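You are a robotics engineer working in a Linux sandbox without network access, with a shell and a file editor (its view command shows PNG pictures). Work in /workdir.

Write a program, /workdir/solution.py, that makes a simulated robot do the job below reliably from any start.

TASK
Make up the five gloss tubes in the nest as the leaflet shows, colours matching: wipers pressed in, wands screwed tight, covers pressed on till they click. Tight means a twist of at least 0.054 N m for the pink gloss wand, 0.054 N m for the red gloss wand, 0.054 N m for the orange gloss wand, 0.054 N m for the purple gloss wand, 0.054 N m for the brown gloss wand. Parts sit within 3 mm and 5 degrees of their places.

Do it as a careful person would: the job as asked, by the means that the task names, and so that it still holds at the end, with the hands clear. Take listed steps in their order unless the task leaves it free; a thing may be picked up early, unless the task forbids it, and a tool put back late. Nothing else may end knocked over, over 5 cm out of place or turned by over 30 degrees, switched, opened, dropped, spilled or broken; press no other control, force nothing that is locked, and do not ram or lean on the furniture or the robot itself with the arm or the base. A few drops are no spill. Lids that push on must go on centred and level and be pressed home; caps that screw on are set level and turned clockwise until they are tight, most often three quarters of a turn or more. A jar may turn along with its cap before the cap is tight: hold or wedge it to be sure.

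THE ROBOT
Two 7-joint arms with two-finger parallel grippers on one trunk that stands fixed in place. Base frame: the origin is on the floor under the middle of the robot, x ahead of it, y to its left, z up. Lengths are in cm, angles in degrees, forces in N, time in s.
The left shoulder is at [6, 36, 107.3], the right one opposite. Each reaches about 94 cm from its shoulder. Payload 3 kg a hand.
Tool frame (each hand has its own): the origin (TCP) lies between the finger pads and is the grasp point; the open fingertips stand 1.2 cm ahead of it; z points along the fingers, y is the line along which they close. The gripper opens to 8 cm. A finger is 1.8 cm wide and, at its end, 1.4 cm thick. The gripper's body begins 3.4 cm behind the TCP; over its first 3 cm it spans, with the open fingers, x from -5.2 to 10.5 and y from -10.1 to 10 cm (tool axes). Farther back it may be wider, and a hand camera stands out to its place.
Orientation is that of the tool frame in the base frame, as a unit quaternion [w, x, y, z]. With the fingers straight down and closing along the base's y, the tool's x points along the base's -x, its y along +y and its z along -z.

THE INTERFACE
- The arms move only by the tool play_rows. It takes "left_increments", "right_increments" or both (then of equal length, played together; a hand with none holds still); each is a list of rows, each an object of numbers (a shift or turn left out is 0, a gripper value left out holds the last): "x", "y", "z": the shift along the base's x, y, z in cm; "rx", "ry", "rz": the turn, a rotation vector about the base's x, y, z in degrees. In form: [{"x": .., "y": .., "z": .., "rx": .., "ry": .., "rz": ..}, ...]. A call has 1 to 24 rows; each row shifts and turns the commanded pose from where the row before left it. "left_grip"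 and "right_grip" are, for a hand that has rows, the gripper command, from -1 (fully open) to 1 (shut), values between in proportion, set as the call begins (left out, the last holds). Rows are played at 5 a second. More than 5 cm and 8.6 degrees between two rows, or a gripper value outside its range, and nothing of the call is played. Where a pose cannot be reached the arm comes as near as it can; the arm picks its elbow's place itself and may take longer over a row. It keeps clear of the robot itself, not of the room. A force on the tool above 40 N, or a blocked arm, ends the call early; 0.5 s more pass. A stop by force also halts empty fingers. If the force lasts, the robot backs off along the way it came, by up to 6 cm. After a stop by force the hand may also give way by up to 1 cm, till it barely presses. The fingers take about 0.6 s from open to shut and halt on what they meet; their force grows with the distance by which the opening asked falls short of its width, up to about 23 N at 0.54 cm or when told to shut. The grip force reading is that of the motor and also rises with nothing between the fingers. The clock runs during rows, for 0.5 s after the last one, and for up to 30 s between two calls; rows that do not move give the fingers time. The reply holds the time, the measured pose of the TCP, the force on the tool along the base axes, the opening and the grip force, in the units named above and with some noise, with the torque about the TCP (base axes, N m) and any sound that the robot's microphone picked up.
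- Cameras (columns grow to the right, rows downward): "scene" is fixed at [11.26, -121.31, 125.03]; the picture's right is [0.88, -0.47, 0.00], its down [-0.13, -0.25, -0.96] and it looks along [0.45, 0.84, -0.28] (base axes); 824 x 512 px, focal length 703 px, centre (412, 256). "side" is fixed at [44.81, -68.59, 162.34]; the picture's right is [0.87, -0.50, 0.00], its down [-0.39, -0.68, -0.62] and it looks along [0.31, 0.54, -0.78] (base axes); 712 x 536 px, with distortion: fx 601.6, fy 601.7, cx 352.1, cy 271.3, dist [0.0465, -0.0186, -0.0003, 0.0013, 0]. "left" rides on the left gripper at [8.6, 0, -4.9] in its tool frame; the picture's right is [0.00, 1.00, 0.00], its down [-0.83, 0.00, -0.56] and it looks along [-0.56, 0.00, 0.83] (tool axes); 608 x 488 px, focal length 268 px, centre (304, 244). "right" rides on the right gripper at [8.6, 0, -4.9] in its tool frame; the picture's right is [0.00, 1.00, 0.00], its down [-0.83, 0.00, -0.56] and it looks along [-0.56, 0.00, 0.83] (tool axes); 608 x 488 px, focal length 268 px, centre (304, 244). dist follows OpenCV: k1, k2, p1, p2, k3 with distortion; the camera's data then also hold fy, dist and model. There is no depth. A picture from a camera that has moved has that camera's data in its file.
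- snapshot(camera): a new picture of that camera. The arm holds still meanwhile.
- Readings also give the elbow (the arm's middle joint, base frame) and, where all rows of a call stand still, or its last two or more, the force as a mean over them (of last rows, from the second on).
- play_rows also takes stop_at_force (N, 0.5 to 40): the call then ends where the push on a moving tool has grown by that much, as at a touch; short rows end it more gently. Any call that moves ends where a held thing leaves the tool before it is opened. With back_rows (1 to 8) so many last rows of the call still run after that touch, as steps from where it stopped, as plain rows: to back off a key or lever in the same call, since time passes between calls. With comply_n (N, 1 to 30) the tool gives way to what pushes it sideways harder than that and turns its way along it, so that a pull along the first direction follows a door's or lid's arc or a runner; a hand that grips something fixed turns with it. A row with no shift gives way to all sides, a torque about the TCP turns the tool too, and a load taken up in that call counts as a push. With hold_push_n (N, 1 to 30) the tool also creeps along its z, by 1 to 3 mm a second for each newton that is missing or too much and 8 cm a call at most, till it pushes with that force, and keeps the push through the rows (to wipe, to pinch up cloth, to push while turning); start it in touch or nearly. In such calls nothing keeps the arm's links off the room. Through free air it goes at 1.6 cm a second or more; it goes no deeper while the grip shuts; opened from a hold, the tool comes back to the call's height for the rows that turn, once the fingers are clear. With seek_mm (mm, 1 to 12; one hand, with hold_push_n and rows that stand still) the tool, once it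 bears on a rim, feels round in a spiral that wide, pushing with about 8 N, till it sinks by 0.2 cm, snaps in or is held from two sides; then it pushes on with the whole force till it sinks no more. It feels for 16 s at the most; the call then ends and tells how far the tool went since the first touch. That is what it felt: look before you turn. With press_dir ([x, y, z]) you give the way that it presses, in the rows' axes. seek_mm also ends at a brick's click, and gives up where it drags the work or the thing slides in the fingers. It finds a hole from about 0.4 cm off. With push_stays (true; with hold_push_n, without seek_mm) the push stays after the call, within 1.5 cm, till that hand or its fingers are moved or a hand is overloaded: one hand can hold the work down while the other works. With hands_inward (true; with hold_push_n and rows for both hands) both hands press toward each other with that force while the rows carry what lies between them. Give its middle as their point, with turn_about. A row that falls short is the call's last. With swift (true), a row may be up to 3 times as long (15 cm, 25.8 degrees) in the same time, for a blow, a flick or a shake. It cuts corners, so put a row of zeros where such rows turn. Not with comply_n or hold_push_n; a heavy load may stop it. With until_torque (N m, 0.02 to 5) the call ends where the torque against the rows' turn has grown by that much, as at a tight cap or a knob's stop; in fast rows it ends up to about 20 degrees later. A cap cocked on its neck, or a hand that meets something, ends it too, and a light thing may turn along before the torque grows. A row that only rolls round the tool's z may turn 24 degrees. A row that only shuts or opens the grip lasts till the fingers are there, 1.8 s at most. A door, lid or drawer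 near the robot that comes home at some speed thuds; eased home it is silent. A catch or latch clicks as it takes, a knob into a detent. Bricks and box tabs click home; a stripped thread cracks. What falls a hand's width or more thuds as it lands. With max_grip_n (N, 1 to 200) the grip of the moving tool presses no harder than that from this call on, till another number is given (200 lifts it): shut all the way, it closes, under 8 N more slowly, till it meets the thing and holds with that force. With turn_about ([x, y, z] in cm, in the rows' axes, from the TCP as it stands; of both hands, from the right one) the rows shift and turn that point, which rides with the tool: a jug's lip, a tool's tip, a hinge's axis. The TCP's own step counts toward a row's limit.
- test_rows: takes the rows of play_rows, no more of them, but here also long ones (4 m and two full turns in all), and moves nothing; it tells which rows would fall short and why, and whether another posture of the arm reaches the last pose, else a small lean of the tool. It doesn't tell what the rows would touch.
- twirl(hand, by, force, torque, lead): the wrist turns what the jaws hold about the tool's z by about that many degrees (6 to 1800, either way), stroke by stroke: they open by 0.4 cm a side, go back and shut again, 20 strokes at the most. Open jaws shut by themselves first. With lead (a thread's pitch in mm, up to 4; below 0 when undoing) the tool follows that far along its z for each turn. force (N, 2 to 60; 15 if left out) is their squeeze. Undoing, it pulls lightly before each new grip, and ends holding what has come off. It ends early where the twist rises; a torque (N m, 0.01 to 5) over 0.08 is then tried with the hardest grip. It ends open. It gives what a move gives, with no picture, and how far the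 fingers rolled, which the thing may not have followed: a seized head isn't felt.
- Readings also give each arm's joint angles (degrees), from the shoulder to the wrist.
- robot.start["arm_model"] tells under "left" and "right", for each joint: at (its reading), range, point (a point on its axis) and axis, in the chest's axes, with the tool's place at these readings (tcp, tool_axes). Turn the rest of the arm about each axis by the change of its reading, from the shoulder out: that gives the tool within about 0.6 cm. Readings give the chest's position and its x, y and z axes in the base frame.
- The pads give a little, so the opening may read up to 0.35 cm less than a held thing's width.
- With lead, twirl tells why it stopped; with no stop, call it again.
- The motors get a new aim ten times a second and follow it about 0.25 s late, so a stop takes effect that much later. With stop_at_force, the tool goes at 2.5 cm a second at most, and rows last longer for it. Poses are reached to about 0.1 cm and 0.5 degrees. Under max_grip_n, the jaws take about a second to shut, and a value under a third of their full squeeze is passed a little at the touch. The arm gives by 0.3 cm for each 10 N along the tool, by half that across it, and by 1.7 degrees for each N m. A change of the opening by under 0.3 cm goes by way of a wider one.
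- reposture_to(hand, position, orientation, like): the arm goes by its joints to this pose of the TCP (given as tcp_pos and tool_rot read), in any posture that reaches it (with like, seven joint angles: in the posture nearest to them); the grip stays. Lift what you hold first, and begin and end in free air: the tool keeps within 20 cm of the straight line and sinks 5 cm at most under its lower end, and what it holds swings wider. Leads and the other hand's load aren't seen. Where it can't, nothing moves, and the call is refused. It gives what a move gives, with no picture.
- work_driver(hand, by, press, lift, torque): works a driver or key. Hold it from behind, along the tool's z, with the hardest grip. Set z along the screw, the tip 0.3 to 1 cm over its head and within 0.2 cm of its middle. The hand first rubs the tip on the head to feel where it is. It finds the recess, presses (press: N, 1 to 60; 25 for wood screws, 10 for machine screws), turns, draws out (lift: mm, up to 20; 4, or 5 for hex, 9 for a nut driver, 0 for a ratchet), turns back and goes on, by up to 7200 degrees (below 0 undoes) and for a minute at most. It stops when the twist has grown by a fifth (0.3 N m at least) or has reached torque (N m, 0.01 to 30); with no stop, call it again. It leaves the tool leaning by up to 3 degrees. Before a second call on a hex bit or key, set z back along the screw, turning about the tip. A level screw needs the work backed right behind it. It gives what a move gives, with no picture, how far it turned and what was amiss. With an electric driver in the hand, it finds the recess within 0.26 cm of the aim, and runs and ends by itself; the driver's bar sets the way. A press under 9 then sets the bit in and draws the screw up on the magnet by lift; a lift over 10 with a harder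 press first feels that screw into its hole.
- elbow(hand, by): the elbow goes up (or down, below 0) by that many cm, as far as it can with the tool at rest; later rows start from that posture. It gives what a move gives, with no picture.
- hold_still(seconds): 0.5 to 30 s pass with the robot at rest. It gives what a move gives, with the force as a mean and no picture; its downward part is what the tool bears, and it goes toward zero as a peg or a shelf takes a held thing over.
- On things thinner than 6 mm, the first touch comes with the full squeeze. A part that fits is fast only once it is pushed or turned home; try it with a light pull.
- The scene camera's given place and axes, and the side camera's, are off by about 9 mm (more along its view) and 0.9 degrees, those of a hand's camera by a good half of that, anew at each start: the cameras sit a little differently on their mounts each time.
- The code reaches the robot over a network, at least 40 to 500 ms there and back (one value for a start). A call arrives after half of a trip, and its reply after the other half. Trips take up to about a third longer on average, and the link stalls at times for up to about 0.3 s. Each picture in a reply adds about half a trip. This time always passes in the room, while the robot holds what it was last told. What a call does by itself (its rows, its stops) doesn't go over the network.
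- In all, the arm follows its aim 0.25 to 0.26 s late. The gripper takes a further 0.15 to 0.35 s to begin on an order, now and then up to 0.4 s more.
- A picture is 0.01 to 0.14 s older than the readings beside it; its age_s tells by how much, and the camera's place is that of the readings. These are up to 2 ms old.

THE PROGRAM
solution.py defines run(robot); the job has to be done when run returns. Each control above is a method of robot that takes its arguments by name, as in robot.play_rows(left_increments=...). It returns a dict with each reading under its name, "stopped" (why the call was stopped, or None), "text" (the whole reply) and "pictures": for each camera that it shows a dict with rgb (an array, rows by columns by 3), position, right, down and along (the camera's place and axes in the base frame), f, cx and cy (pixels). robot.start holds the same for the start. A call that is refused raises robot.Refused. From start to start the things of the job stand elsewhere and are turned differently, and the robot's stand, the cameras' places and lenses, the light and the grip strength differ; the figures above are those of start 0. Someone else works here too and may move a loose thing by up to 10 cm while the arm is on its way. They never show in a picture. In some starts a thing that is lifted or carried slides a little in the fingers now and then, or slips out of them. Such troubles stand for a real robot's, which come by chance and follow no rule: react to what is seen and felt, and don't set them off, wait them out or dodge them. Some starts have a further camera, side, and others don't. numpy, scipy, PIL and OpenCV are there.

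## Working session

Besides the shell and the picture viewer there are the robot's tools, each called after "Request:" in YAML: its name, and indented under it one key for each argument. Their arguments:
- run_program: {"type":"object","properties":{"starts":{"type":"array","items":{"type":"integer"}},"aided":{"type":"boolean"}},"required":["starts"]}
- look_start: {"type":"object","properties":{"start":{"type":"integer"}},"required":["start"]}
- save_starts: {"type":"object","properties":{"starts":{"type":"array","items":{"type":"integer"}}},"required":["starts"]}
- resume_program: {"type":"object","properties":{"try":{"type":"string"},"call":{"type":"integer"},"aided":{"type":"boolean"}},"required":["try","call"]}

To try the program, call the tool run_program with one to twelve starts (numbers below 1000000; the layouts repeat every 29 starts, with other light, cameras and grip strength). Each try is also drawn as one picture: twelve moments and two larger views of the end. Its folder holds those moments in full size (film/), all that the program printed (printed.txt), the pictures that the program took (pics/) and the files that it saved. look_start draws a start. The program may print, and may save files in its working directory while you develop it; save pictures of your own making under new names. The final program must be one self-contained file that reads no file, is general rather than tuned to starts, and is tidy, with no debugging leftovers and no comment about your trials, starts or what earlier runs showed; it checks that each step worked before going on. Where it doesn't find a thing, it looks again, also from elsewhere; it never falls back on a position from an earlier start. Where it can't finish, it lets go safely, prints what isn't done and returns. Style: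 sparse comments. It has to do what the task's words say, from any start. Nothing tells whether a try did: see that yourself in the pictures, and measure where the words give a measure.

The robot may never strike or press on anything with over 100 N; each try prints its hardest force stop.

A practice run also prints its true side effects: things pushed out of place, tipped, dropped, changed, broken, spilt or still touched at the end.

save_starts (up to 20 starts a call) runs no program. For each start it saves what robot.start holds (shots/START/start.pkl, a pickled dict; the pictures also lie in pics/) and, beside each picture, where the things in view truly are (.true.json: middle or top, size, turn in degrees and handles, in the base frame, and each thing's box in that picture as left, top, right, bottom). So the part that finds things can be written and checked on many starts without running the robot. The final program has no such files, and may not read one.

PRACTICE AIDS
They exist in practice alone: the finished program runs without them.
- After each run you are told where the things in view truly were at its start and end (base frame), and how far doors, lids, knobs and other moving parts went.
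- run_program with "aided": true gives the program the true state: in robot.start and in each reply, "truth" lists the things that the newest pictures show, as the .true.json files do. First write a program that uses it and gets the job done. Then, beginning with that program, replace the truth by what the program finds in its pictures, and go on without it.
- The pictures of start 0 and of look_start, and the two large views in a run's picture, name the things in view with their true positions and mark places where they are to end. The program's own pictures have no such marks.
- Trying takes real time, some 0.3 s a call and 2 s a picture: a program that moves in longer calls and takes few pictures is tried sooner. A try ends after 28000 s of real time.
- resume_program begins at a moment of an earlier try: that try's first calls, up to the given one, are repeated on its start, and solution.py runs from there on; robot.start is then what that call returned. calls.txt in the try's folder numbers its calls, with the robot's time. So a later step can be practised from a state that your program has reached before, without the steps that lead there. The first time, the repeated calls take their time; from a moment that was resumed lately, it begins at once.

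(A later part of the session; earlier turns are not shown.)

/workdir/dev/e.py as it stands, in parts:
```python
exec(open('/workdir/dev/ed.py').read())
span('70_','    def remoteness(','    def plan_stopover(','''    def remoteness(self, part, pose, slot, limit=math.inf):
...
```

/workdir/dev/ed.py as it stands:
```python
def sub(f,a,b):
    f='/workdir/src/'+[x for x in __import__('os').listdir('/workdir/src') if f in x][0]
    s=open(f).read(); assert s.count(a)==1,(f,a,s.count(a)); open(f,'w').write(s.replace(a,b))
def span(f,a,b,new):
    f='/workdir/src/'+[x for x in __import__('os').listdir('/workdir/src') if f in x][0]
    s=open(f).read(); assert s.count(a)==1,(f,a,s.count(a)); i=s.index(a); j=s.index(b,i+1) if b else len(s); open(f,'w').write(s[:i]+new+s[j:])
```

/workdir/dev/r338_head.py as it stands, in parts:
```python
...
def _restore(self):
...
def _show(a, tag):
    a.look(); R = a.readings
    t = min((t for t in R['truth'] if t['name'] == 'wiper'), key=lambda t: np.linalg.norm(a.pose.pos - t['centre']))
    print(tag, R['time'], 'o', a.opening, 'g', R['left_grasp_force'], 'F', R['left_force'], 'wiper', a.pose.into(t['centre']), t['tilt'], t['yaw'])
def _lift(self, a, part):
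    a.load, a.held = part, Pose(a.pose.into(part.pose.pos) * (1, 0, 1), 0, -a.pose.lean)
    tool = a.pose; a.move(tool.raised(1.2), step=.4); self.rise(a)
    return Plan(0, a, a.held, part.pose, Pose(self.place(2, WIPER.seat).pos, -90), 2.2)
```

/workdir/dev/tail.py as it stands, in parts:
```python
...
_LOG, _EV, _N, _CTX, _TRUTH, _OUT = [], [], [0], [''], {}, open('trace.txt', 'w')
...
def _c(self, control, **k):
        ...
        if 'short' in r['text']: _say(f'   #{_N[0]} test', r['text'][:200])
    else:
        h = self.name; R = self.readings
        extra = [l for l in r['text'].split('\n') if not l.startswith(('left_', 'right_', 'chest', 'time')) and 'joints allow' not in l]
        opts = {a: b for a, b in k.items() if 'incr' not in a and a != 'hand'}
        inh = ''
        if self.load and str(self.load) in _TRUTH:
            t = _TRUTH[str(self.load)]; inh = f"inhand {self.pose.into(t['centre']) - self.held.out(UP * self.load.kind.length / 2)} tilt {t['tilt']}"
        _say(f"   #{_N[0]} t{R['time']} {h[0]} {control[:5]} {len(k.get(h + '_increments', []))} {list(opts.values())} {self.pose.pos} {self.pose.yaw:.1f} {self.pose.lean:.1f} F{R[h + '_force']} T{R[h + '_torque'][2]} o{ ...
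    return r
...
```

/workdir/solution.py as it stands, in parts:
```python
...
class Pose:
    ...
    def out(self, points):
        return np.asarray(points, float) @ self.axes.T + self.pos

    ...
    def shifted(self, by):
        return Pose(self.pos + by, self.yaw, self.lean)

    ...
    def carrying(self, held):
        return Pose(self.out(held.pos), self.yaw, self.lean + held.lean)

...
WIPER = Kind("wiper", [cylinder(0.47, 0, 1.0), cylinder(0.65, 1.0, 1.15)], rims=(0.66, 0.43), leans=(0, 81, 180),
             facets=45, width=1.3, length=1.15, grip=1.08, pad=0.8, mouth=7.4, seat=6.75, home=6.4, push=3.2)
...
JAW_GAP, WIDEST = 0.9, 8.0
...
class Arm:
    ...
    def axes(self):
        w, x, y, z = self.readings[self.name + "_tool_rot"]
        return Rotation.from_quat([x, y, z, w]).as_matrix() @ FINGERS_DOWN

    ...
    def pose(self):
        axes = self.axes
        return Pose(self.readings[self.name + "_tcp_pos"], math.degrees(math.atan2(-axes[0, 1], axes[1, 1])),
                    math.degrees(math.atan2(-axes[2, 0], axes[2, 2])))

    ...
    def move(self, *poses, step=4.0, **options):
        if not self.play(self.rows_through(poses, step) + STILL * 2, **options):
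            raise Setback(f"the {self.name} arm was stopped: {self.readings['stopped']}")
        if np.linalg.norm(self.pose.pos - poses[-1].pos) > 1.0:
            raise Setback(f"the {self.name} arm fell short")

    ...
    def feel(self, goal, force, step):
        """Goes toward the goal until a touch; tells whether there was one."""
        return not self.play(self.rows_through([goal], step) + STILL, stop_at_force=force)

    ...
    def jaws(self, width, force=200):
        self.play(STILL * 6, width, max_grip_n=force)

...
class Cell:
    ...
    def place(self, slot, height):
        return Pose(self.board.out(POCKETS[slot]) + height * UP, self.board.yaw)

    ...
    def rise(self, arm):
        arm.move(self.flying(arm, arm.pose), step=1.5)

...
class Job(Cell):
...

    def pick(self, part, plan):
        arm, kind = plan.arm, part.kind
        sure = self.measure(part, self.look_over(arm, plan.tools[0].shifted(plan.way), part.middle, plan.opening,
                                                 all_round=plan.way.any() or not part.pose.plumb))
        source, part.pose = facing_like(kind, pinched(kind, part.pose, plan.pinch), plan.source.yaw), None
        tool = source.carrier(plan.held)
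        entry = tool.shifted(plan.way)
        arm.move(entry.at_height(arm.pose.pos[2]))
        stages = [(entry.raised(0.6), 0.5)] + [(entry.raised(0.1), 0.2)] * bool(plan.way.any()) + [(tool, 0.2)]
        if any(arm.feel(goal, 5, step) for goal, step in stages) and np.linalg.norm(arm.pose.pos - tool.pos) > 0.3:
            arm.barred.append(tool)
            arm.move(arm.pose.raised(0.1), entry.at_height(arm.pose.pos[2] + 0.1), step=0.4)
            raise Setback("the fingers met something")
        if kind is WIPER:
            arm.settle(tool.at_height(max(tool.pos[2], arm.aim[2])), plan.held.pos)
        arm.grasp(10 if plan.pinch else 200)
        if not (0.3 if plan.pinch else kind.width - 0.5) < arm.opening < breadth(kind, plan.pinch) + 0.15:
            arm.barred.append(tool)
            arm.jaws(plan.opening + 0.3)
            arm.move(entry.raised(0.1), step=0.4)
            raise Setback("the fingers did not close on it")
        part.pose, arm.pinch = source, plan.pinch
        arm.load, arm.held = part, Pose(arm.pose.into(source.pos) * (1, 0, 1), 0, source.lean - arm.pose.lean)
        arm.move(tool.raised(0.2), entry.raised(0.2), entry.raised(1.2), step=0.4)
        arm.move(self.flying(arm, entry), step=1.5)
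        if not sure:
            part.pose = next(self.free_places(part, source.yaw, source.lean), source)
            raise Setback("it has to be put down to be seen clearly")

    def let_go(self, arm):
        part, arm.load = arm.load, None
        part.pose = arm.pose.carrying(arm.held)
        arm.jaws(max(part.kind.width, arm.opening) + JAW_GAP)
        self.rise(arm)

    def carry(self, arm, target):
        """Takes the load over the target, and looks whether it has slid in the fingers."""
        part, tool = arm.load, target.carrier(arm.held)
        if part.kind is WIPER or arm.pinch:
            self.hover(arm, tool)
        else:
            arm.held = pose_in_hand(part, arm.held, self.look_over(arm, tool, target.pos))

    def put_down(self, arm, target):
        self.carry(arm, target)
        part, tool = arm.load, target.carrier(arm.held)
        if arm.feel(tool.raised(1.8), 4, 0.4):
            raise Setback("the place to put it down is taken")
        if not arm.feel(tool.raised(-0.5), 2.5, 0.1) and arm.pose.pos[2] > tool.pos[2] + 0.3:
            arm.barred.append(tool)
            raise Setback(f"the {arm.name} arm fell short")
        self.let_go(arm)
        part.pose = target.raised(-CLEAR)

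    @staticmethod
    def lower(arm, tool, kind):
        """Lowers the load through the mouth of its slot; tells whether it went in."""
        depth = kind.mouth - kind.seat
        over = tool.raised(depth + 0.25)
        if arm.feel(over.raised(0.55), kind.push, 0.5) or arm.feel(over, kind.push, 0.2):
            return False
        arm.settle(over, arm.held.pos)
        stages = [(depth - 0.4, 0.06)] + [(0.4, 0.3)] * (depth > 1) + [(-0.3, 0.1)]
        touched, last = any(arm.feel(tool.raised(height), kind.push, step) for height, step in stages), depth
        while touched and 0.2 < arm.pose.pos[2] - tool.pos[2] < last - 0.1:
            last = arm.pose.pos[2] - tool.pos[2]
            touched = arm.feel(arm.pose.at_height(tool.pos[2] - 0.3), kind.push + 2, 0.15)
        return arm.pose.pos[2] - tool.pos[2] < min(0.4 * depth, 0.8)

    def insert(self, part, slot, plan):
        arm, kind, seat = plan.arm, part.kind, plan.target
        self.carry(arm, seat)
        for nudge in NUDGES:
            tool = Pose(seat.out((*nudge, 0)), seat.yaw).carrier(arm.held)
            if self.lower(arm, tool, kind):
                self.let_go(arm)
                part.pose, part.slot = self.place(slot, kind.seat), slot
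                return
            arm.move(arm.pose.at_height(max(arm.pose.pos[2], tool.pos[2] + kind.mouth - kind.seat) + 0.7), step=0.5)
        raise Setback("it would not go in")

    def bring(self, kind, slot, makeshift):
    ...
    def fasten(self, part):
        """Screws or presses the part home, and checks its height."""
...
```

Request:
resume_program:
  try: "047_start338"
  call: 319
  aided: true

```text
start 338: the program ran to its end; ended at 619 s after 21 calls; force stops 0; side effects: gloss wiper purple is still touched; picture: runs/049_start338/film.png
truly, at the start (base frame, cm): pink gloss tube middle [50.7, 9.0, 79.6], turned 94.0 degrees; red gloss tube middle [50.3, -10.4, 79.6], turned -6.0 degrees; orange gloss tube middle [44.8, 5.0, 79.6], turned 53.0 degrees; purple gloss tube middle [40.3, -4.2, 79.6], turned 52.0 degrees; brown gloss tube middle [43.9, 0.4, 79.6], turned 110.0 degrees; wiper middle [45.5, 28.5, 77.7], turned 90.0 degrees; pink gloss wand middle [60.5, -22.5, 80.2], turned 90.0 degrees; pink cover middle [40.6, -9.8, 77.6], turned 138.0 degrees; wiper middle [50.5, 28.5, 77.7], turned 90.0 degrees; red gloss wand middle [45.5, -22.5, 80.2], turned 90.0 degrees; red cover middle [64.9, -2.7, 77.6], turned 83.0 degrees; wiper middle [55.5, 28.5, 77.7], turned 90.0 degrees; orange gloss wand middle [65.5, -22.5, 80.2], turned 90.0 degrees; orange cover middle [57.0, -17.5, 77.6], turned 60.0 degrees; wiper middle [60.5, 28.5, 77.7], turned 90.0 degrees; purple gloss wand middle [50.5, -22.5, 80.2], turned 90.0 degrees
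truly, at the end (base frame, cm): pink gloss tube middle [57.5, 9.0, 80.4], turned -180.0 degrees; red gloss tube middle [57.5, 4.1, 80.4], turned 90.0 degrees; orange gloss tube middle [57.5, -0.9, 80.4], turned 90.0 degrees; purple gloss tube middle [57.5, -6.0, 80.4], turned 90.0 degrees; brown gloss tube middle [57.5, -11.0, 80.4], turned 90.0 degrees; wiper middle [45.5, 28.5, 77.7], turned 90.0 degrees; pink gloss wand middle [60.5, -22.5, 80.2], turned 90.0 degrees; pink cover middle [40.6, -9.8, 77.6], turned 138.0 degrees; wiper middle [57.5, -11.0, 83.7], turned 88.0 degrees; red gloss wand middle [45.5, -22.5, 80.2], turned 90.0 degrees; red cover middle [64.9, -2.7, 77.6], turned 83.0 degrees; wiper middle [57.5, -6.0, 83.7], turned 90.0 degrees; orange gloss wand middle [65.5, -22.5, 80.2], turned 90.0 degrees; orange cover middle [57.0, -17.5, 77.6], turned 60.0 degrees; wiper middle [58.2, -0.9, 85.5], turned 90.0 degrees; purple gloss wand middle [50.5, -22.5, 80.2], turned 90.0 degrees
['time: 588.5', 'left_tcp_pos: [60.38, 28.55, 78.96]', 'left_tool_rot: [-0.002, 0.708, 0.706, 0.001]', 'left_force: [-0.2, -0.4, 0.0]', 'left_mean force: [-0.01, -0.01, -0.03]', 'left_torque: [-0.02, 0.0, 0.04]', 'left_opening: 1.17', 'left_grasp_force: 10.9', 'left_joint angles: [-11.9, 30.5, 17.9, 125.6, -20.7, 26.7, -67.7]', 'left_elbow: [28.93, 38.09, 130.53]', "left joints allow a turn about the tool's z of: [170.0, -240.0]"]
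soft 588.5 o 1.17 g 10.9 F [-0.2, -0.4, 0.0] wiper [ 0.05  0.02 -1.16] 4 90.0
hard 591.0 o 1.16 g 32.2 F [0.1, 0.4, 0.2] wiper [ 0.05  0.03 -1.16] 4 90.0
lifted 595.7 o 1.15 g 31.4 F [-0.8, 0.4, -0.5] wiper [-0.01  0.08 -1.16] 4 90.0
in neck 610.7 o 1.15 g 31.9 F [-0.6, 0.1, -0.2] wiper [-0.01  0.11 -1.13] 5 90.0
opened 613.6 o 2.1 g 0.1 F [-2.7, -1.1, 1.4] wiper [-0.02  0.46 -1.14] 1 90.0
wider 616.3 o 3.11 g 0.0 F [-6.7, 0.9, 0.6] wiper [-0.02  0.89 -1.  ] 7 90.0
risen 618.2 o 3.21 g 0.1 F [-0.3, -0.1, -0.1] wiper [ 0.01  0.97 -1.04] 4 90.0
fast 11122 cpu 1
```

```bash
cd /workdir && cat > dev/x_tail.py <<'E'
def _work(self):
    a, part = _restore(self)
    _show(a, 'soft'); tool = a.pose
    for w in (1.7, 2.2, 2.7):
        a.jaws(w); _show(a, f'open{w} {a.pose.pos}')
    for n in range(6):
        a.move(tool.shifted((.1, .1, .2)), tool); a.jaws(0, 7); _show(a, f'soft {a.pose.pos}'); a.jaws(2.2); _show(a, 'open')
Job.finish = lambda self: None
E
cat src/*.py dev/tail.py dev/r338_head.py dev/x_tail.py > solution.py
```

```text
(no output)
```

Request:
resume_program:
  try: "047_start338"
  call: 319
  aided: true

```text
start 338: the program ran to its end; ended at 648 s after 37 calls; force stops 0; side effects: none; picture: runs/050_start338/film.png
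truly, at the start (base frame, cm): pink gloss tube middle [50.7, 9.0, 79.6], turned 94.0 degrees; red gloss tube middle [50.3, -10.4, 79.6], turned -6.0 degrees; orange gloss tube middle [44.8, 5.0, 79.6], turned 53.0 degrees; purple gloss tube middle [40.3, -4.2, 79.6], turned 52.0 degrees; brown gloss tube middle [43.9, 0.4, 79.6], turned 110.0 degrees; wiper middle [45.5, 28.5, 77.7], turned 90.0 degrees; pink gloss wand middle [60.5, -22.5, 80.2], turned 90.0 degrees; pink cover middle [40.6, -9.8, 77.6], turned 138.0 degrees; wiper middle [50.5, 28.5, 77.7], turned 90.0 degrees; red gloss wand middle [45.5, -22.5, 80.2], turned 90.0 degrees; red cover middle [64.9, -2.7, 77.6], turned 83.0 degrees; wiper middle [55.5, 28.5, 77.7], turned 90.0 degrees; orange gloss wand middle [65.5, -22.5, 80.2], turned 90.0 degrees; orange cover middle [57.0, -17.5, 77.6], turned 60.0 degrees; wiper middle [60.5, 28.5, 77.7], turned 90.0 degrees; purple gloss wand middle [50.5, -22.5, 80.2], turned 90.0 degrees
truly, at the end (base frame, cm): pink gloss tube middle [57.6, 9.0, 80.4], turned -180.0 degrees; red gloss tube middle [57.6, 4.1, 80.4], turned 90.0 degrees; orange gloss tube middle [57.5, -0.9, 80.4], turned 90.0 degrees; purple gloss tube middle [57.6, -6.0, 80.4], turned 90.0 degrees; brown gloss tube middle [57.5, -11.0, 80.4], turned 90.0 degrees; wiper middle [45.6, 28.5, 77.7], turned 90.0 degrees; pink gloss wand middle [60.5, -22.5, 80.2], turned 90.0 degrees; pink cover middle [40.7, -9.8, 77.6], turned 137.0 degrees; wiper middle [57.5, -11.0, 83.7], turned 88.0 degrees; red gloss wand middle [45.5, -22.5, 80.2], turned 90.0 degrees; red cover middle [65.0, -2.7, 77.6], turned 83.0 degrees; wiper middle [57.6, -6.0, 83.7], turned 90.0 degrees; orange gloss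 wand middle [65.5, -22.5, 80.2], turned 90.0 degrees; orange cover middle [57.0, -17.5, 77.6], turned 60.0 degrees; wiper middle [60.7, 28.5, 77.7], turned 85.0 degrees; purple gloss wand middle [50.5, -22.5, 80.2], turned 90.0 degrees
soft 588.5 o 1.17 g 10.9 F [-0.2, -0.4, 0.0] wiper [ 0.05  0.02 -1.16] 4 90.0
open1.7 [60.29 28.54 78.89] 591.2 o 1.65 g 0.1 F [-2.0, 0.5, -0.6] wiper [ 0.04  0.21 -1.19] 0 90.0
open2.2 [60.12 28.52 78.81] 593.9 o 2.12 g 0.1 F [-7.3, 0.1, 0.8] wiper [ 0.02  0.48 -1.11] 6 90.0
open2.7 [59.87 28.54 78.83] 597.6 o 2.64 g 0.0 F [-5.1, 1.0, 0.9] wiper [ 0.04  0.73 -1.13] 6 90.0
soft [60.73 28.53 78.99] 603.1 o 1.27 g 7.5 F [-5.8, 0.0, 1.0] wiper [ 0.03 -0.03 -1.29] 3 90.0
open 606.4 o 2.2 g 0.0 F [-0.2, -0.9, -0.4] wiper [ 0.03 -0.11 -1.29] 0 90.0
soft [60.54 28.49 79.01] 611.7 o 1.25 g 10.2 F [-0.1, -0.2, 0.2] wiper [-0.01  0.06 -1.31] 4 88.0
open 614.6 o 2.15 g 0.0 F [-0.3, -0.2, -1.0] wiper [-0.01  0.06 -1.31] 0 88.0
soft [60.58 28.49 79.05] 619.7 o 1.27 g 6.8 F [0.6, -0.5, 0.7] wiper [-0.01  0.02 -1.35] 0 88.0
open 622.6 o 2.15 g 0.0 F [-0.2, -0.1, -0.1] wiper [-0.01  0.02 -1.35] 0 88.0
soft [60.5  28.53 79.06] 627.7 o 1.25 g 8.4 F [4.7, -1.1, 0.5] wiper [ 0.03  0.1  -1.36] 4 89.0
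open 630.9 o 2.17 g 0.1 F [0.5, -0.1, 0.1] wiper [ 0.03  0.08 -1.36] 0 89.0
soft [60.55 28.52 79.03] 636.0 o 1.27 g 7.3 F [3.1, 2.0, 2.0] wiper [ 0.02  0.05 -1.33] 5 88.0
open 638.8 o 2.26 g 0.0 F [0.3, 0.3, 0.7] wiper [ 0.03  0.1  -1.21] 0 88.0
soft [60.49 28.5  78.98] 644.6 o 1.26 g 6.6 F [3.3, -0.1, 0.7] wiper [ 0.    0.11 -1.28] 8 85.0
open 647.5 o 2.15 g 0.0 F [0.8, -1.0, -0.3] wiper [ 0.01  0.3  -1.24] 0 85.0
fast 11122 cpu 1
```

```bash
cd /workdir && cat > dev/x_tail.py <<'E'
def _work(self):
    a, part = _restore(self)
    a.jaws(None, 200)
    plan = _lift(self, a, part)
    def let_go(arm):
        arm.load = None; print(a.pose.pos, a.readings.get('left_mean force')); arm.jaws(2.2); _show(a, f"opened {a.pose.pos} {a.readings['left_mean force']}")
        tool = a.pose
        for d in _STEPS:
            a.move(Pose(tool.out(d), tool.yaw, tool.lean), step=.15); _show(a, f"{d} {a.pose.pos} tube {_TRUTH['orange tube']['centre']} {_TRUTH['orange tube']['tilt']}")
        self.rise(arm); _show(a, 'risen')
    self.let_go = let_go
    self.insert(part, 2, plan)
Job.finish = lambda self: None
E
cat src/*.py dev/tail.py dev/r338_head.py dev/x_tail.py > solution.py; echo "_STEPS = [(x, 0, 0) for x in (.3, .6, .9, 1.2, 1.5, 1.8)]" >> solution.py
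```

```text
(no output)
```

Request:
resume_program:
  try: "047_start338"
  call: 319
  aided: true

```text
start 338: the program ran to its end; ended at 627 s after 26 calls; force stops 0; side effects: none; picture: runs/051_start338/film.png
truly, at the start (base frame, cm): pink gloss tube middle [50.7, 9.0, 79.6], turned 94.0 degrees; red gloss tube middle [50.3, -10.4, 79.6], turned -6.0 degrees; orange gloss tube middle [44.8, 5.0, 79.6], turned 53.0 degrees; purple gloss tube middle [40.3, -4.2, 79.6], turned 52.0 degrees; brown gloss tube middle [43.9, 0.4, 79.6], turned 110.0 degrees; wiper middle [45.5, 28.5, 77.7], turned 90.0 degrees; pink gloss wand middle [60.5, -22.5, 80.2], turned 90.0 degrees; pink cover middle [40.6, -9.8, 77.6], turned 138.0 degrees; wiper middle [50.5, 28.5, 77.7], turned 90.0 degrees; red gloss wand middle [45.5, -22.5, 80.2], turned 90.0 degrees; red cover middle [64.9, -2.7, 77.6], turned 83.0 degrees; wiper middle [55.5, 28.5, 77.7], turned 90.0 degrees; orange gloss wand middle [65.5, -22.5, 80.2], turned 90.0 degrees; orange cover middle [57.0, -17.5, 77.6], turned 60.0 degrees; wiper middle [60.5, 28.5, 77.7], turned 90.0 degrees; purple gloss wand middle [50.5, -22.5, 80.2], turned 90.0 degrees
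truly, at the end (base frame, cm): pink gloss tube middle [57.5, 9.0, 80.4], turned -180.0 degrees; red gloss tube middle [57.5, 4.1, 80.4], turned 90.0 degrees; orange gloss tube middle [57.5, -0.9, 80.4], turned 90.0 degrees; purple gloss tube middle [57.5, -6.0, 80.4], turned 90.0 degrees; brown gloss tube middle [57.5, -11.0, 80.4], turned 90.0 degrees; wiper middle [45.5, 28.5, 77.7], turned 90.0 degrees; pink gloss wand middle [60.5, -22.5, 80.2], turned 90.0 degrees; pink cover middle [40.6, -9.8, 77.6], turned 138.0 degrees; wiper middle [57.5, -11.0, 83.7], turned 88.0 degrees; red gloss wand middle [45.5, -22.5, 80.2], turned 90.0 degrees; red cover middle [64.9, -2.7, 77.6], turned 83.0 degrees; wiper middle [57.5, -6.0, 83.7], turned 90.0 degrees; orange gloss wand middle [65.5, -22.5, 80.2], turned 90.0 degrees; orange cover middle [57.0, -17.5, 77.6], turned 60.0 degrees; wiper middle [57.5, -1.0, 83.8], turned 95.0 degrees; purple gloss wand middle [50.5, -22.5, 80.2], turned 90.0 degrees
[57.38 -0.92 85.33] [0.01, 0.02, 0.2]
opened [57.35 -0.93 85.33] [-1.33, -0.03, 0.61] 610.6 o 2.12 g 0.0 F [-1.2, -0.4, -0.1] wiper [-0.02  0.55 -1.13] 3 90.0
(0.3, 0, 0) [57.36 -1.19 85.25] tube [57.5, -0.9, 80.4] 0 612.9 o 2.17 g 0.0 F [-1.0, 0.7, 0.5] wiper [-0.19  0.14 -1.45] 0 95.0
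(0.6, 0, 0) [57.35 -1.52 85.28] tube [57.5, -0.9, 80.4] 0 615.2 o 2.17 g 0.1 F [1.3, -0.1, 0.4] wiper [-0.52  0.15 -1.48] 0 95.0
(0.9, 0, 0) [57.37 -1.77 85.37] tube [57.5, -0.9, 80.4] 0 617.5 o 2.17 g 0.1 F [0.7, 0.4, 0.4] wiper [-0.77  0.13 -1.57] 0 95.0
(1.2, 0, 0) [57.34 -2.07 85.38] tube [57.5, -0.9, 80.4] 0 619.8 o 2.17 g 0.0 F [0.2, 0.3, -0.4] wiper [-1.07  0.16 -1.58] 0 95.0
(1.5, 0, 0) [57.29 -2.42 85.35] tube [57.5, -0.9, 80.4] 0 622.1 o 2.17 g 0.0 F [0.0, 0.6, 0.0] wiper [-1.4   0.21 -1.56] 0 95.0
(1.8, 0, 0) [57.31 -2.8  85.34] tube [57.5, -0.9, 80.4] 0 624.3 o 2.17 g 0.1 F [0.5, 0.8, -0.3] wiper [-1.78  0.2  -1.56] 0 95.0
risen 626.2 o 2.17 g 0.1 F [-0.3, 0.4, -0.2] wiper [-1.78  0.17 -2.83] 0 95.0
fast 11122 cpu 1
```

```bash
cd /workdir && echo "_STEPS = [(0, y, 0) for y in (.15, .3, .45, .6, .75, 0)]" >> solution.py; sed -i 's/arm.jaws(2.2); _show(a, f"opened/arm.jaws(3.2); _show(a, f"opened/' solution.py
```

```text
(no output)
```

Request:
resume_program:
  try: "047_start338"
  call: 319
  aided: true

```text
start 338: the program ran to its end; ended at 627 s after 26 calls; force stops 0; side effects: gloss wiper purple is still touched; picture: runs/052_start338/film.png
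truly, at the start (base frame, cm): pink gloss tube middle [50.7, 9.0, 79.6], turned 94.0 degrees; red gloss tube middle [50.3, -10.4, 79.6], turned -6.0 degrees; orange gloss tube middle [44.8, 5.0, 79.6], turned 53.0 degrees; purple gloss tube middle [40.3, -4.2, 79.6], turned 52.0 degrees; brown gloss tube middle [43.9, 0.4, 79.6], turned 110.0 degrees; wiper middle [45.5, 28.5, 77.7], turned 90.0 degrees; pink gloss wand middle [60.5, -22.5, 80.2], turned 90.0 degrees; pink cover middle [40.6, -9.8, 77.6], turned 138.0 degrees; wiper middle [50.5, 28.5, 77.7], turned 90.0 degrees; red gloss wand middle [45.5, -22.5, 80.2], turned 90.0 degrees; red cover middle [64.9, -2.7, 77.6], turned 83.0 degrees; wiper middle [55.5, 28.5, 77.7], turned 90.0 degrees; orange gloss wand middle [65.5, -22.5, 80.2], turned 90.0 degrees; orange cover middle [57.0, -17.5, 77.6], turned 60.0 degrees; wiper middle [60.5, 28.5, 77.7], turned 90.0 degrees; purple gloss wand middle [50.5, -22.5, 80.2], turned 90.0 degrees
truly, at the end (base frame, cm): pink gloss tube middle [57.5, 9.0, 80.4], turned -180.0 degrees; red gloss tube middle [57.6, 4.1, 80.4], turned 90.0 degrees; orange gloss tube middle [57.5, -0.9, 80.4], turned 90.0 degrees; purple gloss tube middle [57.6, -6.0, 80.4], turned 90.0 degrees; brown gloss tube middle [57.6, -11.0, 80.4], turned 90.0 degrees; wiper middle [45.5, 28.5, 77.7], turned 90.0 degrees; pink gloss wand middle [60.5, -22.5, 80.2], turned 90.0 degrees; pink cover middle [40.6, -9.8, 77.6], turned 138.0 degrees; wiper middle [57.6, -11.0, 83.7], turned 88.0 degrees; red gloss wand middle [45.5, -22.5, 80.2], turned 90.0 degrees; red cover middle [64.9, -2.7, 77.6], turned 83.0 degrees; wiper middle [57.6, -6.0, 83.7], turned 90.0 degrees; orange gloss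 wand middle [65.5, -22.5, 80.2], turned 90.0 degrees; orange cover middle [57.0, -17.5, 77.6], turned 60.0 degrees; wiper middle [58.3, -1.0, 85.5], turned 90.0 degrees; purple gloss wand middle [50.5, -22.5, 80.2], turned 90.0 degrees
[57.38 -0.92 85.33] [0.01, 0.02, 0.2]
opened [57.11 -0.96 85.28] [-5.8, 1.1, 0.85] 610.6 o 3.04 g 0.0 F [-7.7, 0.9, 0.9] wiper [ 0.05  0.89 -1.08] 6 90.0
(0, 0.15, 0) [57.01 -0.96 85.25] tube [57.6, -1.0, 80.4] 3 612.5 o 3.05 g 0.2 F [-5.4, 2.1, 0.7] wiper [ 0.05  0.89 -1.05] 6 90.0
(0, 0.3, 0) [57.32 -0.97 85.25] tube [57.8, -1.0, 80.5] 4 614.8 o 3.03 g 0.1 F [-7.6, 1.3, 2.3] wiper [ 0.04  0.88 -1.05] 7 90.0
(0, 0.45, 0) [57.33 -0.96 85.23] tube [57.8, -1.0, 80.6] 5 616.9 o 3.03 g 0.1 F [-6.3, 1.8, 0.9] wiper [ 0.05  0.97 -1.03] 7 91.0
(0, 0.6, 0) [57.69 -0.98 85.28] tube [58.0, -1.0, 80.7] 7 619.2 o 3.03 g 0.1 F [-6.5, 1.3, 0.9] wiper [ 0.03  0.91 -1.08] 7 90.0
(0, 0.75, 0) [57.88 -1.   85.29] tube [58.1, -1.0, 80.8] 9 621.3 o 3.03 g 0.1 F [-7.1, 0.7, 1.0] wiper [ 0.01  0.92 -1.09] 7 90.0
(0, 0, 0) [57.08 -1.   85.2 ] tube [57.7, -1.0, 80.4] 3 624.1 o 3.03 g 0.1 F [-7.9, 1.3, 1.5] wiper [ 0.02  0.92 -1.1 ] 7 90.0
risen 626.0 o 3.14 g 0.1 F [0.2, -0.8, 0.4] wiper [ 0.04  0.94 -1.08] 4 90.0
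fast 11122 cpu 1
```

```bash
cd /workdir && python - <<'E'
exec(open('/workdir/dev/ed.py').read())
sub('70_job','''    def let_go(self, arm):''','''    def let_go(self, arm, rub=False):''')
sub('70_job','''        arm.jaws(max(part.kind.width, arm.opening) + JAW_GAP)
''','''        arm.jaws(max(part.kind.width, arm.opening) + JAW_GAP)
        if rub:  # rolls a thin rim off the pad that it may cling to
            along = Pose((0, 0, 0), arm.pose.yaw).out((0.6, 0, 0))
            arm.move(arm.pose.shifted(along), arm.pose.shifted(-along), arm.pose, step=0.15)
''')
sub('70_job','''                self.let_go(arm)
                part.pose, part.slot =''','''                self.let_go(arm, rub=kind is WIPER)
                part.pose, part.slot =''')
E
cat > dev/x_tail.py <<'E'
def _work(self):
    a, part = _restore(self)
    a.jaws(None, 200)
    plan = _lift(self, a, part); plan.target = Pose(plan.target.pos + _OFF, _YAW)
    self.insert(part, 2, plan); _show(a, 'risen'); self.fasten(part); _show(a, 'fast ' + a.heard)
Job.finish = lambda self: None
E
cat src/*.py dev/tail.py dev/r338_head.py dev/x_tail.py > solution.py; echo "_YAW, _OFF = -90, (0, 0, 0)" >> solution.py
```

```text
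(no output)
```

Request:
resume_program:
  try: "047_start338"
  call: 319
  aided: true

```text
start 338: the program ran to its end; ended at 628 s after 20 calls; force stops 0; side effects: none; picture: runs/053_start338/film.png
truly, at the start (base frame, cm): pink gloss tube middle [50.7, 9.0, 79.6], turned 94.0 degrees; red gloss tube middle [50.3, -10.4, 79.6], turned -6.0 degrees; orange gloss tube middle [44.8, 5.0, 79.6], turned 53.0 degrees; purple gloss tube middle [40.3, -4.2, 79.6], turned 52.0 degrees; brown gloss tube middle [43.9, 0.4, 79.6], turned 110.0 degrees; wiper middle [45.5, 28.5, 77.7], turned 90.0 degrees; pink gloss wand middle [60.5, -22.5, 80.2], turned 90.0 degrees; pink cover middle [40.6, -9.8, 77.6], turned 138.0 degrees; wiper middle [50.5, 28.5, 77.7], turned 90.0 degrees; red gloss wand middle [45.5, -22.5, 80.2], turned 90.0 degrees; red cover middle [64.9, -2.7, 77.6], turned 83.0 degrees; wiper middle [55.5, 28.5, 77.7], turned 90.0 degrees; orange gloss wand middle [65.5, -22.5, 80.2], turned 90.0 degrees; orange cover middle [57.0, -17.5, 77.6], turned 60.0 degrees; wiper middle [60.5, 28.5, 77.7], turned 90.0 degrees; purple gloss wand middle [50.5, -22.5, 80.2], turned 90.0 degrees
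truly, at the end (base frame, cm): pink gloss tube middle [57.5, 9.0, 80.4], turned -180.0 degrees; red gloss tube middle [57.5, 4.1, 80.4], turned 90.0 degrees; orange gloss tube middle [57.5, -0.9, 80.4], turned 90.0 degrees; purple gloss tube middle [57.5, -6.0, 80.4], turned 90.0 degrees; brown gloss tube middle [57.5, -11.0, 80.4], turned 90.0 degrees; wiper middle [45.5, 28.5, 77.7], turned 90.0 degrees; pink gloss wand middle [60.5, -22.5, 80.2], turned 90.0 degrees; pink cover middle [40.6, -9.8, 77.6], turned 138.0 degrees; wiper middle [57.5, -11.0, 83.7], turned 88.0 degrees; red gloss wand middle [45.5, -22.5, 80.2], turned 90.0 degrees; red cover middle [64.9, -2.7, 77.6], turned 83.0 degrees; wiper middle [57.5, -6.0, 83.7], turned 90.0 degrees; orange gloss wand middle [65.5, -22.5, 80.2], turned 90.0 degrees; orange cover middle [57.0, -17.5, 77.6], turned 60.0 degrees; wiper middle [57.5, -0.9, 83.7], turned 85.0 degrees; purple gloss wand middle [50.5, -22.5, 80.2], turned 90.0 degrees
risen 616.5 o 2.15 g 0.0 F [-0.8, -0.8, 0.7] wiper [-0.    0.19 -3.15] 0 85.0
fast heard: snap 626.9 o 0.0 g 24.7 F [0.7, 0.0, -1.3] wiper [-0.06  0.15 -3.12] 0 85.0
fast 11222 cpu 1
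```

```bash
cd /workdir && echo "_YAW, _OFF = 0, (0.08, -0.15, 0)" >> solution.py
```

```text
(no output)
```

Request:
resume_program:
  try: "047_start338"
  call: 319
  aided: true

```text
start 338: the program ran to its end; ended at 648 s after 28 calls; force stops 0; side effects: gloss wiper purple is still touched; picture: runs/054_start338/film.png
truly, at the start (base frame, cm): pink gloss tube middle [50.7, 9.0, 79.6], turned 94.0 degrees; red gloss tube middle [50.3, -10.4, 79.6], turned -6.0 degrees; orange gloss tube middle [44.8, 5.0, 79.6], turned 53.0 degrees; purple gloss tube middle [40.3, -4.2, 79.6], turned 52.0 degrees; brown gloss tube middle [43.9, 0.4, 79.6], turned 110.0 degrees; wiper middle [45.5, 28.5, 77.7], turned 90.0 degrees; pink gloss wand middle [60.5, -22.5, 80.2], turned 90.0 degrees; pink cover middle [40.6, -9.8, 77.6], turned 138.0 degrees; wiper middle [50.5, 28.5, 77.7], turned 90.0 degrees; red gloss wand middle [45.5, -22.5, 80.2], turned 90.0 degrees; red cover middle [64.9, -2.7, 77.6], turned 83.0 degrees; wiper middle [55.5, 28.5, 77.7], turned 90.0 degrees; orange gloss wand middle [65.5, -22.5, 80.2], turned 90.0 degrees; orange cover middle [57.0, -17.5, 77.6], turned 60.0 degrees; wiper middle [60.5, 28.5, 77.7], turned 90.0 degrees; purple gloss wand middle [50.5, -22.5, 80.2], turned 90.0 degrees
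truly, at the end (base frame, cm): pink gloss tube middle [57.5, 9.0, 80.4], turned -180.0 degrees; red gloss tube middle [57.5, 4.1, 80.4], turned 90.0 degrees; orange gloss tube middle [57.5, -1.0, 80.4], turned 90.0 degrees; purple gloss tube middle [57.5, -6.0, 80.4], turned 90.0 degrees; brown gloss tube middle [57.5, -11.0, 80.4], turned 90.0 degrees; wiper middle [45.5, 28.5, 77.7], turned 90.0 degrees; pink gloss wand middle [60.5, -22.5, 80.2], turned 90.0 degrees; pink cover middle [40.6, -9.8, 77.6], turned 138.0 degrees; wiper middle [57.5, -11.0, 83.7], turned 88.0 degrees; red gloss wand middle [45.5, -22.5, 80.2], turned 90.0 degrees; red cover middle [64.9, -2.7, 77.6], turned 83.0 degrees; wiper middle [57.5, -6.0, 83.7], turned 90.0 degrees; orange gloss wand middle [65.5, -22.5, 80.2], turned 90.0 degrees; orange cover middle [57.0, -17.5, 77.6], turned 60.0 degrees; wiper middle [57.4, -0.8, 84.8], turned -180.0 degrees; purple gloss wand middle [50.5, -22.5, 80.2], turned 90.0 degrees
risen 615.0 o 2.17 g 0.1 F [-1.0, 0.7, 0.5] wiper [-0.01  0.52 -1.11] 0 -180.0
Stopped: Setback('the left arm fell short')
fast 11122 cpu 1
```

```bash
cd /workdir && python - <<'E'
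exec(open('/workdir/dev/ed.py').read())
span('70_job','    def let_go(self','    def carry(','''    @staticmethod
    def rub_off(arm):
        """Rolls a wiper that sits in its neck off the pad, if its thin rim clings there and pulls at the hand."""
        for opening in (2.9, 3.3, 3.7):
            arm.jaws(opening)
            if np.linalg.norm(arm.readings[arm.name + "_mean force"][:2]) < 0.8:
                break
            along = Pose((0, 0, 0), arm.pose.yaw).out((0.9, 0, 0))
            arm.move(arm.pose.shifted(along), arm.pose.shifted(-along), arm.pose, step=0.15)

    def let_go(self, arm):
        part, arm.load = arm.load, None
        part.pose = arm.pose.carrying(arm.held)
        if part.kind is WIPER and part.slot is not None:
            self.rub_off(arm)
        else:
            arm.jaws(max(part.kind.width, arm.opening) + JAW_GAP)
        self.rise(arm)

''')
sub('70_job','''                self.let_go(arm, rub=kind is WIPER)
                part.pose, part.slot = self.place(slot, kind.seat), slot''','''                part.slot = slot
                self.let_go(arm)
                part.pose = self.place(slot, kind.seat)''')
E
sed -i "s/F{R\[h + '_force'\]}/F{R[h + '_force']} M{R.get(h + '_mean force')}/" dev/tail.py
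cat src/*.py dev/tail.py dev/r338_head.py dev/x_tail.py > solution.py; echo "_YAW, _OFF = 0, (0.08, -0.15, 0)" >> solution.py
```

```text
(no output)
```

Request:
resume_program:
  try: "047_start338"
  call: 319
  aided: true

```text
start 338: the program ran to its end; ended at 670 s after 35 calls; force stops 0; side effects: gloss wiper purple is still touched; picture: runs/055_start338/film.png
truly, at the start (base frame, cm): pink gloss tube middle [50.7, 9.0, 79.6], turned 94.0 degrees; red gloss tube middle [50.3, -10.4, 79.6], turned -6.0 degrees; orange gloss tube middle [44.8, 5.0, 79.6], turned 53.0 degrees; purple gloss tube middle [40.3, -4.2, 79.6], turned 52.0 degrees; brown gloss tube middle [43.9, 0.4, 79.6], turned 110.0 degrees; wiper middle [45.5, 28.5, 77.7], turned 90.0 degrees; pink gloss wand middle [60.5, -22.5, 80.2], turned 90.0 degrees; pink cover middle [40.6, -9.8, 77.6], turned 138.0 degrees; wiper middle [50.5, 28.5, 77.7], turned 90.0 degrees; red gloss wand middle [45.5, -22.5, 80.2], turned 90.0 degrees; red cover middle [64.9, -2.7, 77.6], turned 83.0 degrees; wiper middle [55.5, 28.5, 77.7], turned 90.0 degrees; orange gloss wand middle [65.5, -22.5, 80.2], turned 90.0 degrees; orange cover middle [57.0, -17.5, 77.6], turned 60.0 degrees; wiper middle [60.5, 28.5, 77.7], turned 90.0 degrees; purple gloss wand middle [50.5, -22.5, 80.2], turned 90.0 degrees
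truly, at the end (base frame, cm): pink gloss tube middle [57.5, 9.0, 80.4], turned -180.0 degrees; red gloss tube middle [57.5, 4.1, 80.4], turned 90.0 degrees; orange gloss tube middle [57.5, -1.0, 80.4], turned 90.0 degrees; purple gloss tube middle [57.5, -6.0, 80.4], turned 90.0 degrees; brown gloss tube middle [57.5, -10.9, 80.4], turned 90.0 degrees; wiper middle [45.5, 28.5, 77.7], turned 90.0 degrees; pink gloss wand middle [60.5, -22.5, 80.2], turned 90.0 degrees; pink cover middle [40.6, -9.8, 77.6], turned 138.0 degrees; wiper middle [57.5, -10.9, 83.7], turned 88.0 degrees; red gloss wand middle [45.5, -22.5, 80.2], turned 90.0 degrees; red cover middle [64.9, -2.7, 77.6], turned 83.0 degrees; wiper middle [57.5, -6.0, 83.7], turned 90.0 degrees; orange gloss wand middle [65.5, -22.5, 80.2], turned 90.0 degrees; orange cover middle [57.0, -17.5, 77.6], turned 60.0 degrees; wiper middle [57.4, -0.9, 85.0], turned -180.0 degrees; purple gloss wand middle [50.5, -22.5, 80.2], turned 90.0 degrees
risen 636.2 o 3.74 g 0.1 F [-0.4, 0.2, 0.5] wiper [ 0.06  1.29 -1.1 ] 5 -180.0
Stopped: Setback('it does not go home')
fast 11122 cpu 1
```

```bash
cd /workdir && grep -v pic runs/055_start338/trace.txt | cut -c1-170; echo "_YAW, _OFF = -45, (0.12, 0.12, 0)" >> solution.py
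```

```text
   #1 t590.5 l play_ 6 [200] [60.37 28.55 78.96] -90.2 0.2 F[0.0, 0.1, 0.3] M[0.12, 0.12, 0.03] T0.01 o1.15 
   #2 t592.5 l play_ 6 [] [60.38 28.58 80.24] -90.2 0.2 F[0.4, 0.8, -0.2] M[-0.29, 0.07, -0.34] T0.0 o1.14 inhand [-0.    0.02  0.2 ] tilt 4
   #3 t594.7 l play_ 7 [] [60.49 28.59 87.18] -90.2 0.2 F[-0.4, -0.6, -0.2] M[-0.3, 0.06, -0.09] T-0.02 o1.14 inhand [0.01 0.01 0.16] tilt 4
>insert white wiper 2 left skew None cost 0.0 from [55.42 28.58 78.96] 0 0 to [57.51 -1.07 85.31] 0 0
   #5 t599.1 l play_ 16 [] [57.46 -1.06 87.27] 0.2 -0.2 F[0.6, -0.3, 0.3] M[0.11, -0.1, -0.09] T-0.01 o1.14 inhand [0.05 0.06 0.17] tilt 5
   #6 t600.5 l play_ 3 [3.2] [57.48 -1.1  86.76] 0.3 0.3 F[0.1, 0.3, 0.8] M[0.11, -0.1, -0.09] T0.03 o1.14 inhand [ 0.04 -0.    0.18] tilt 5
   #7 t602.1 l play_ 4 [3.2] [57.55 -1.06 86.12] 0.3 0.2 F[-1.1, -0.1, -0.3] M[0.11, -0.1, -0.09] T0.02 o1.14 inhand [0.07 0.06 0.22] tilt 5
   #8 t605.1 l play_ 11 [3.2] [57.49 -1.13 85.57] 0.3 0.3 F[0.1, -0.4, -0.3] M[0.11, -0.1, -0.09] T0.01 o1.14 inhand [0.03 0.03 0.17] tilt 5
   #9 t606.6 l play_ 7 [3.2] [57.5  -1.12 85.32] 0.3 0.3 F[0.7, 0.6, 1.2] M[0.11, -0.1, -0.09] T0.0 o1.14 stopped in row 4 (left hand): the force on the tool changed by a
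   #10 t609.0 l play_ 6 [200, 0.275] [57.52 -1.38 85.36] 0.2 0.2 F[0.5, -3.9, 0.3] M[0.66, -3.13, 0.37] T-0.03 o2.77 
   #11 t614.6 l play_ 24 [] [57.5  -1.43 85.42] 0.3 -0.2 F[0.0, -0.7, -0.1] M[0.66, -3.13, 0.37] T0.02 o2.85 
   #12 t615.9 l play_ 2 [] [57.51 -1.44 85.44] 0.3 -0.2 F[-0.3, -0.5, -1.0] M[0.17, -0.22, -0.03] T0.03 o2.85 
   #13 t618.3 l play_ 6 [200, 0.17500000000000004] [57.49 -1.54 85.48] 0.2 -0.2 F[0.3, -2.4, 1.0] M[0.25, -2.3, 0.18] T0.05 o3.2 
   #14 t623.9 l play_ 24 [] [57.44 -1.54 85.46] 0.3 -0.1 F[-1.6, -1.5, -0.3] M[0.25, -2.3, 0.18] T0.04 o3.2 
   #15 t625.1 l play_ 2 [] [57.47 -1.54 85.46] 0.3 -0.2 F[-1.1, -2.3, -0.6] M[-0.91, -2.17, 0.38] T0.04 o3.2 
   #16 t627.3 l play_ 6 [200, 0.07499999999999996] [57.54 -1.69 85.49] 0.3 -0.2 F[-0.4, -5.7, 1.1] M[-0.85, -4.92, 0.56] T0.04 o3.6 
   #17 t632.9 l play_ 24 [] [57.22 -1.72 85.72] 0.2 -0.3 F[-1.3, 0.0, 3.8] M[-0.85, -4.92, 0.56] T-0.04 o3.71 
   #18 t634.8 l play_ 5 [] [57.59 -1.67 85.74] 0.3 -0.2 F[-1.3, -0.3, 4.4] M[-1.64, -0.72, 5.02] T0.05 o3.68 
   #19 t636.2 l play_ 3 [] [57.64 -1.69 86.8 ] 0.2 -0.2 F[-0.4, 0.2, 0.5] M[0.23, -0.08, 0.27] T0.03 o3.74 
>press white wiper 8 
   #22 t638.9 l play_ 5 [1.0] [57.43 -0.96 86.83] 0.2 -0.2 F[0.6, -0.3, 0.4] M[-0.14, -0.19, -0.05] T0.01 o1.17 
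   #23 t640.9 l play_ 6 [200, 1.0] [57.43 -0.96 86.83] 0.2 -0.2 F[0.2, 0.2, 0.0] M[-0.25, 0.2, -0.05] T0.01 o1.17 
   #24 t645.3 l play_ 22 [8] [57.44 -0.93 85.34] 0.2 -0.2 F[0.7, 0.8, 0.8] M[-0.25, 0.2, -0.05] T0.01 o1.17 stopped in row 18 (left hand): the force on the tool changed b
   #25 t646.9 l play_ 4 [] [57.33 -0.91 86.93] 0.2 -0.2 F[-0.2, -0.8, 0.4] M[-0.1, 0.14, 0.71] T0.02 o1.17 
=press -0.13
>press white wiper 18 
   #27 t649.0 l play_ 5 [1.0] [57.34 -0.9  86.92] 0.2 0.2 F[-0.6, -0.1, -0.5] M[-0.11, 0.06, 0.04] T0.04 o1.17 
   #28 t651.1 l play_ 6 [200, 1.0] [57.34 -0.91 86.92] 0.2 0.2 F[0.1, 0.6, -0.1] M[-0.11, 0.14, -0.09] T0.02 o1.17 
   #29 t656.5 l play_ 23 [18] [57.56 -0.98 85.3 ] 0.2 -0.1 F[-1.9, 1.1, 15.3] M[-0.11, 0.14, -0.09] T-0.07 o1.17 
   #30 t658.2 l play_ 4 [] [57.45 -0.89 86.11] 0.2 0.2 F[-0.7, 0.1, 0.0] M[-0.01, 0.28, 0.27] T0.0 o1.16 
=press -0.17
>press white wiper 28 
   #32 t660.3 l play_ 5 [1.0] [57.44 -0.89 86.97] 0.2 0.2 F[0.9, -0.8, 0.1] M[-0.28, 0.13, -0.16] T0.0 o1.16 
   #33 t662.4 l play_ 6 [200, 1.0] [57.44 -0.89 86.97] 0.2 0.2 F[-0.2, -0.3, 0.1] M[-0.13, -0.22, 0.03] T-0.04 o1.16 
   #34 t667.8 l play_ 23 [28] [57.55 -1.02 85.29] 0.2 -0.3 F[-1.8, 2.9, 16.8] M[-0.13, -0.22, 0.03] T-0.04 o1.16 
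   #35 t669.4 l play_ 4 [] [57.42 -0.84 86.13] 0.2 -0.0 F[-0.2, 0.1, -0.1] M[-0.1, 0.1, 0.11] T-0.02 o1.16 
=press -0.18
!fasten white wiper: it does not go home
Traceback (most recent call last):
  File "solution.py", line 1677, in _w
    _work(self)
    ~~~~~^^^^^^
  File "solution.py", line 1718, in _work
    self.insert(part, 2, plan); _show(a, 'risen'); self.fasten(part); _show(a, 'fast ' + a.heard)
                                                   ~~~~~~~~~~~^^^^^^
  File "solution.py", line 1654, in g
    r = f(self, *a, **k)
  File "solution.py", line 1521, in fasten
    raise Setback("it does not go home")
<run_path>.Setback: it does not go home
```

Request:
resume_program:
  try: "047_start338"
  call: 319
  aided: true

```text
start 338: the program ran to its end; ended at 737 s after 73 calls; force stops 0; side effects: gloss wiper purple is still touched; picture: runs/056_start338/film.png
truly, at the start (base frame, cm): pink gloss tube middle [50.7, 9.0, 79.6], turned 94.0 degrees; red gloss tube middle [50.3, -10.4, 79.6], turned -6.0 degrees; orange gloss tube middle [44.8, 5.0, 79.6], turned 53.0 degrees; purple gloss tube middle [40.3, -4.2, 79.6], turned 52.0 degrees; brown gloss tube middle [43.9, 0.4, 79.6], turned 110.0 degrees; wiper middle [45.5, 28.5, 77.7], turned 90.0 degrees; pink gloss wand middle [60.5, -22.5, 80.2], turned 90.0 degrees; pink cover middle [40.6, -9.8, 77.6], turned 138.0 degrees; wiper middle [50.5, 28.5, 77.7], turned 90.0 degrees; red gloss wand middle [45.5, -22.5, 80.2], turned 90.0 degrees; red cover middle [64.9, -2.7, 77.6], turned 83.0 degrees; wiper middle [55.5, 28.5, 77.7], turned 90.0 degrees; orange gloss wand middle [65.5, -22.5, 80.2], turned 90.0 degrees; orange cover middle [57.0, -17.5, 77.6],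 turned 60.0 degrees; wiper middle [60.5, 28.5, 77.7], turned 90.0 degrees; purple gloss wand middle [50.5, -22.5, 80.2], turned 90.0 degrees
truly, at the end (base frame, cm): pink gloss tube middle [57.4, 9.3, 80.4], turned -180.0 degrees; red gloss tube middle [57.4, 4.4, 80.4], turned 90.0 degrees; orange gloss tube middle [57.4, -0.7, 80.4], turned 90.0 degrees; purple gloss tube middle [57.4, -5.7, 80.4], turned 90.0 degrees; brown gloss tube middle [57.4, -10.7, 80.4], turned 90.0 degrees; wiper middle [45.5, 28.5, 77.7], turned 90.0 degrees; pink gloss wand middle [60.5, -22.5, 80.2], turned 90.0 degrees; pink cover middle [40.6, -9.8, 77.6], turned 138.0 degrees; wiper middle [57.4, -10.7, 83.7], turned 88.0 degrees; red gloss wand middle [45.5, -22.5, 80.2], turned 90.0 degrees; red cover middle [64.9, -2.7, 77.6], turned 83.0 degrees; wiper middle [57.4, -5.7, 83.7], turned 91.0 degrees; orange gloss wand middle [65.5, -22.5, 80.2], turned 90.0 degrees; orange cover middle [57.0, -17.5, 77.6], turned 60.0 degrees; wiper middle [57.5, -0.8, 84.7], turned 135.0 degrees; purple gloss wand middle [50.5, -22.5, 80.2], turned 90.0 degrees
risen 704.6 o 3.66 g 0.0 F [-0.4, 0.0, 0.8] wiper [ 0.05  1.36 -1.15] 2 135.0
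Stopped: Setback('the left arm fell short')
fast 11122 cpu 1
```

```bash
cd /workdir && cp /tmp/src_047/*.py src/ && python - <<'E'
exec(open('/workdir/dev/ed.py').read())
sub('70_job','''    def pick(self, part, plan):''','''    @staticmethod
    def rub_off(arm):
        """Opens the jaws and rolls the wiper, against its pin, off the pad while it clings there and pulls."""
        for stroke in (0.5, -0.5, 0.8, -0.8, 1.1, -1.1):
            arm.jaws(WIPER.width + JAW_GAP)
            if np.linalg.norm(arm.readings[arm.name + "_mean force"][:2]) < 0.8:
                break
            start = arm.pose
            arm.feel(start.shifted(stroke * start.axes[:, 0]), 6, 0.06)
            arm.move(start, step=0.2)

    def pick(self, part, plan):''')
E
cat > dev/x_tail.py <<'E'
def _work(self):
    a, part = _restore(self); tool = a.pose
    if _PRE: a.move(Pose(tool.pos + _PRE[1:], tool.yaw + _PRE[0]), step=.1)
    self.rub_off(a); _show(a, f'after {a.pose.pos}')
Job.finish = lambda self: None
E
cat src/*.py dev/tail.py dev/r338_head.py dev/x_tail.py > solution.py; echo "_PRE = None" >> solution.py
```

```text
(no output)
```

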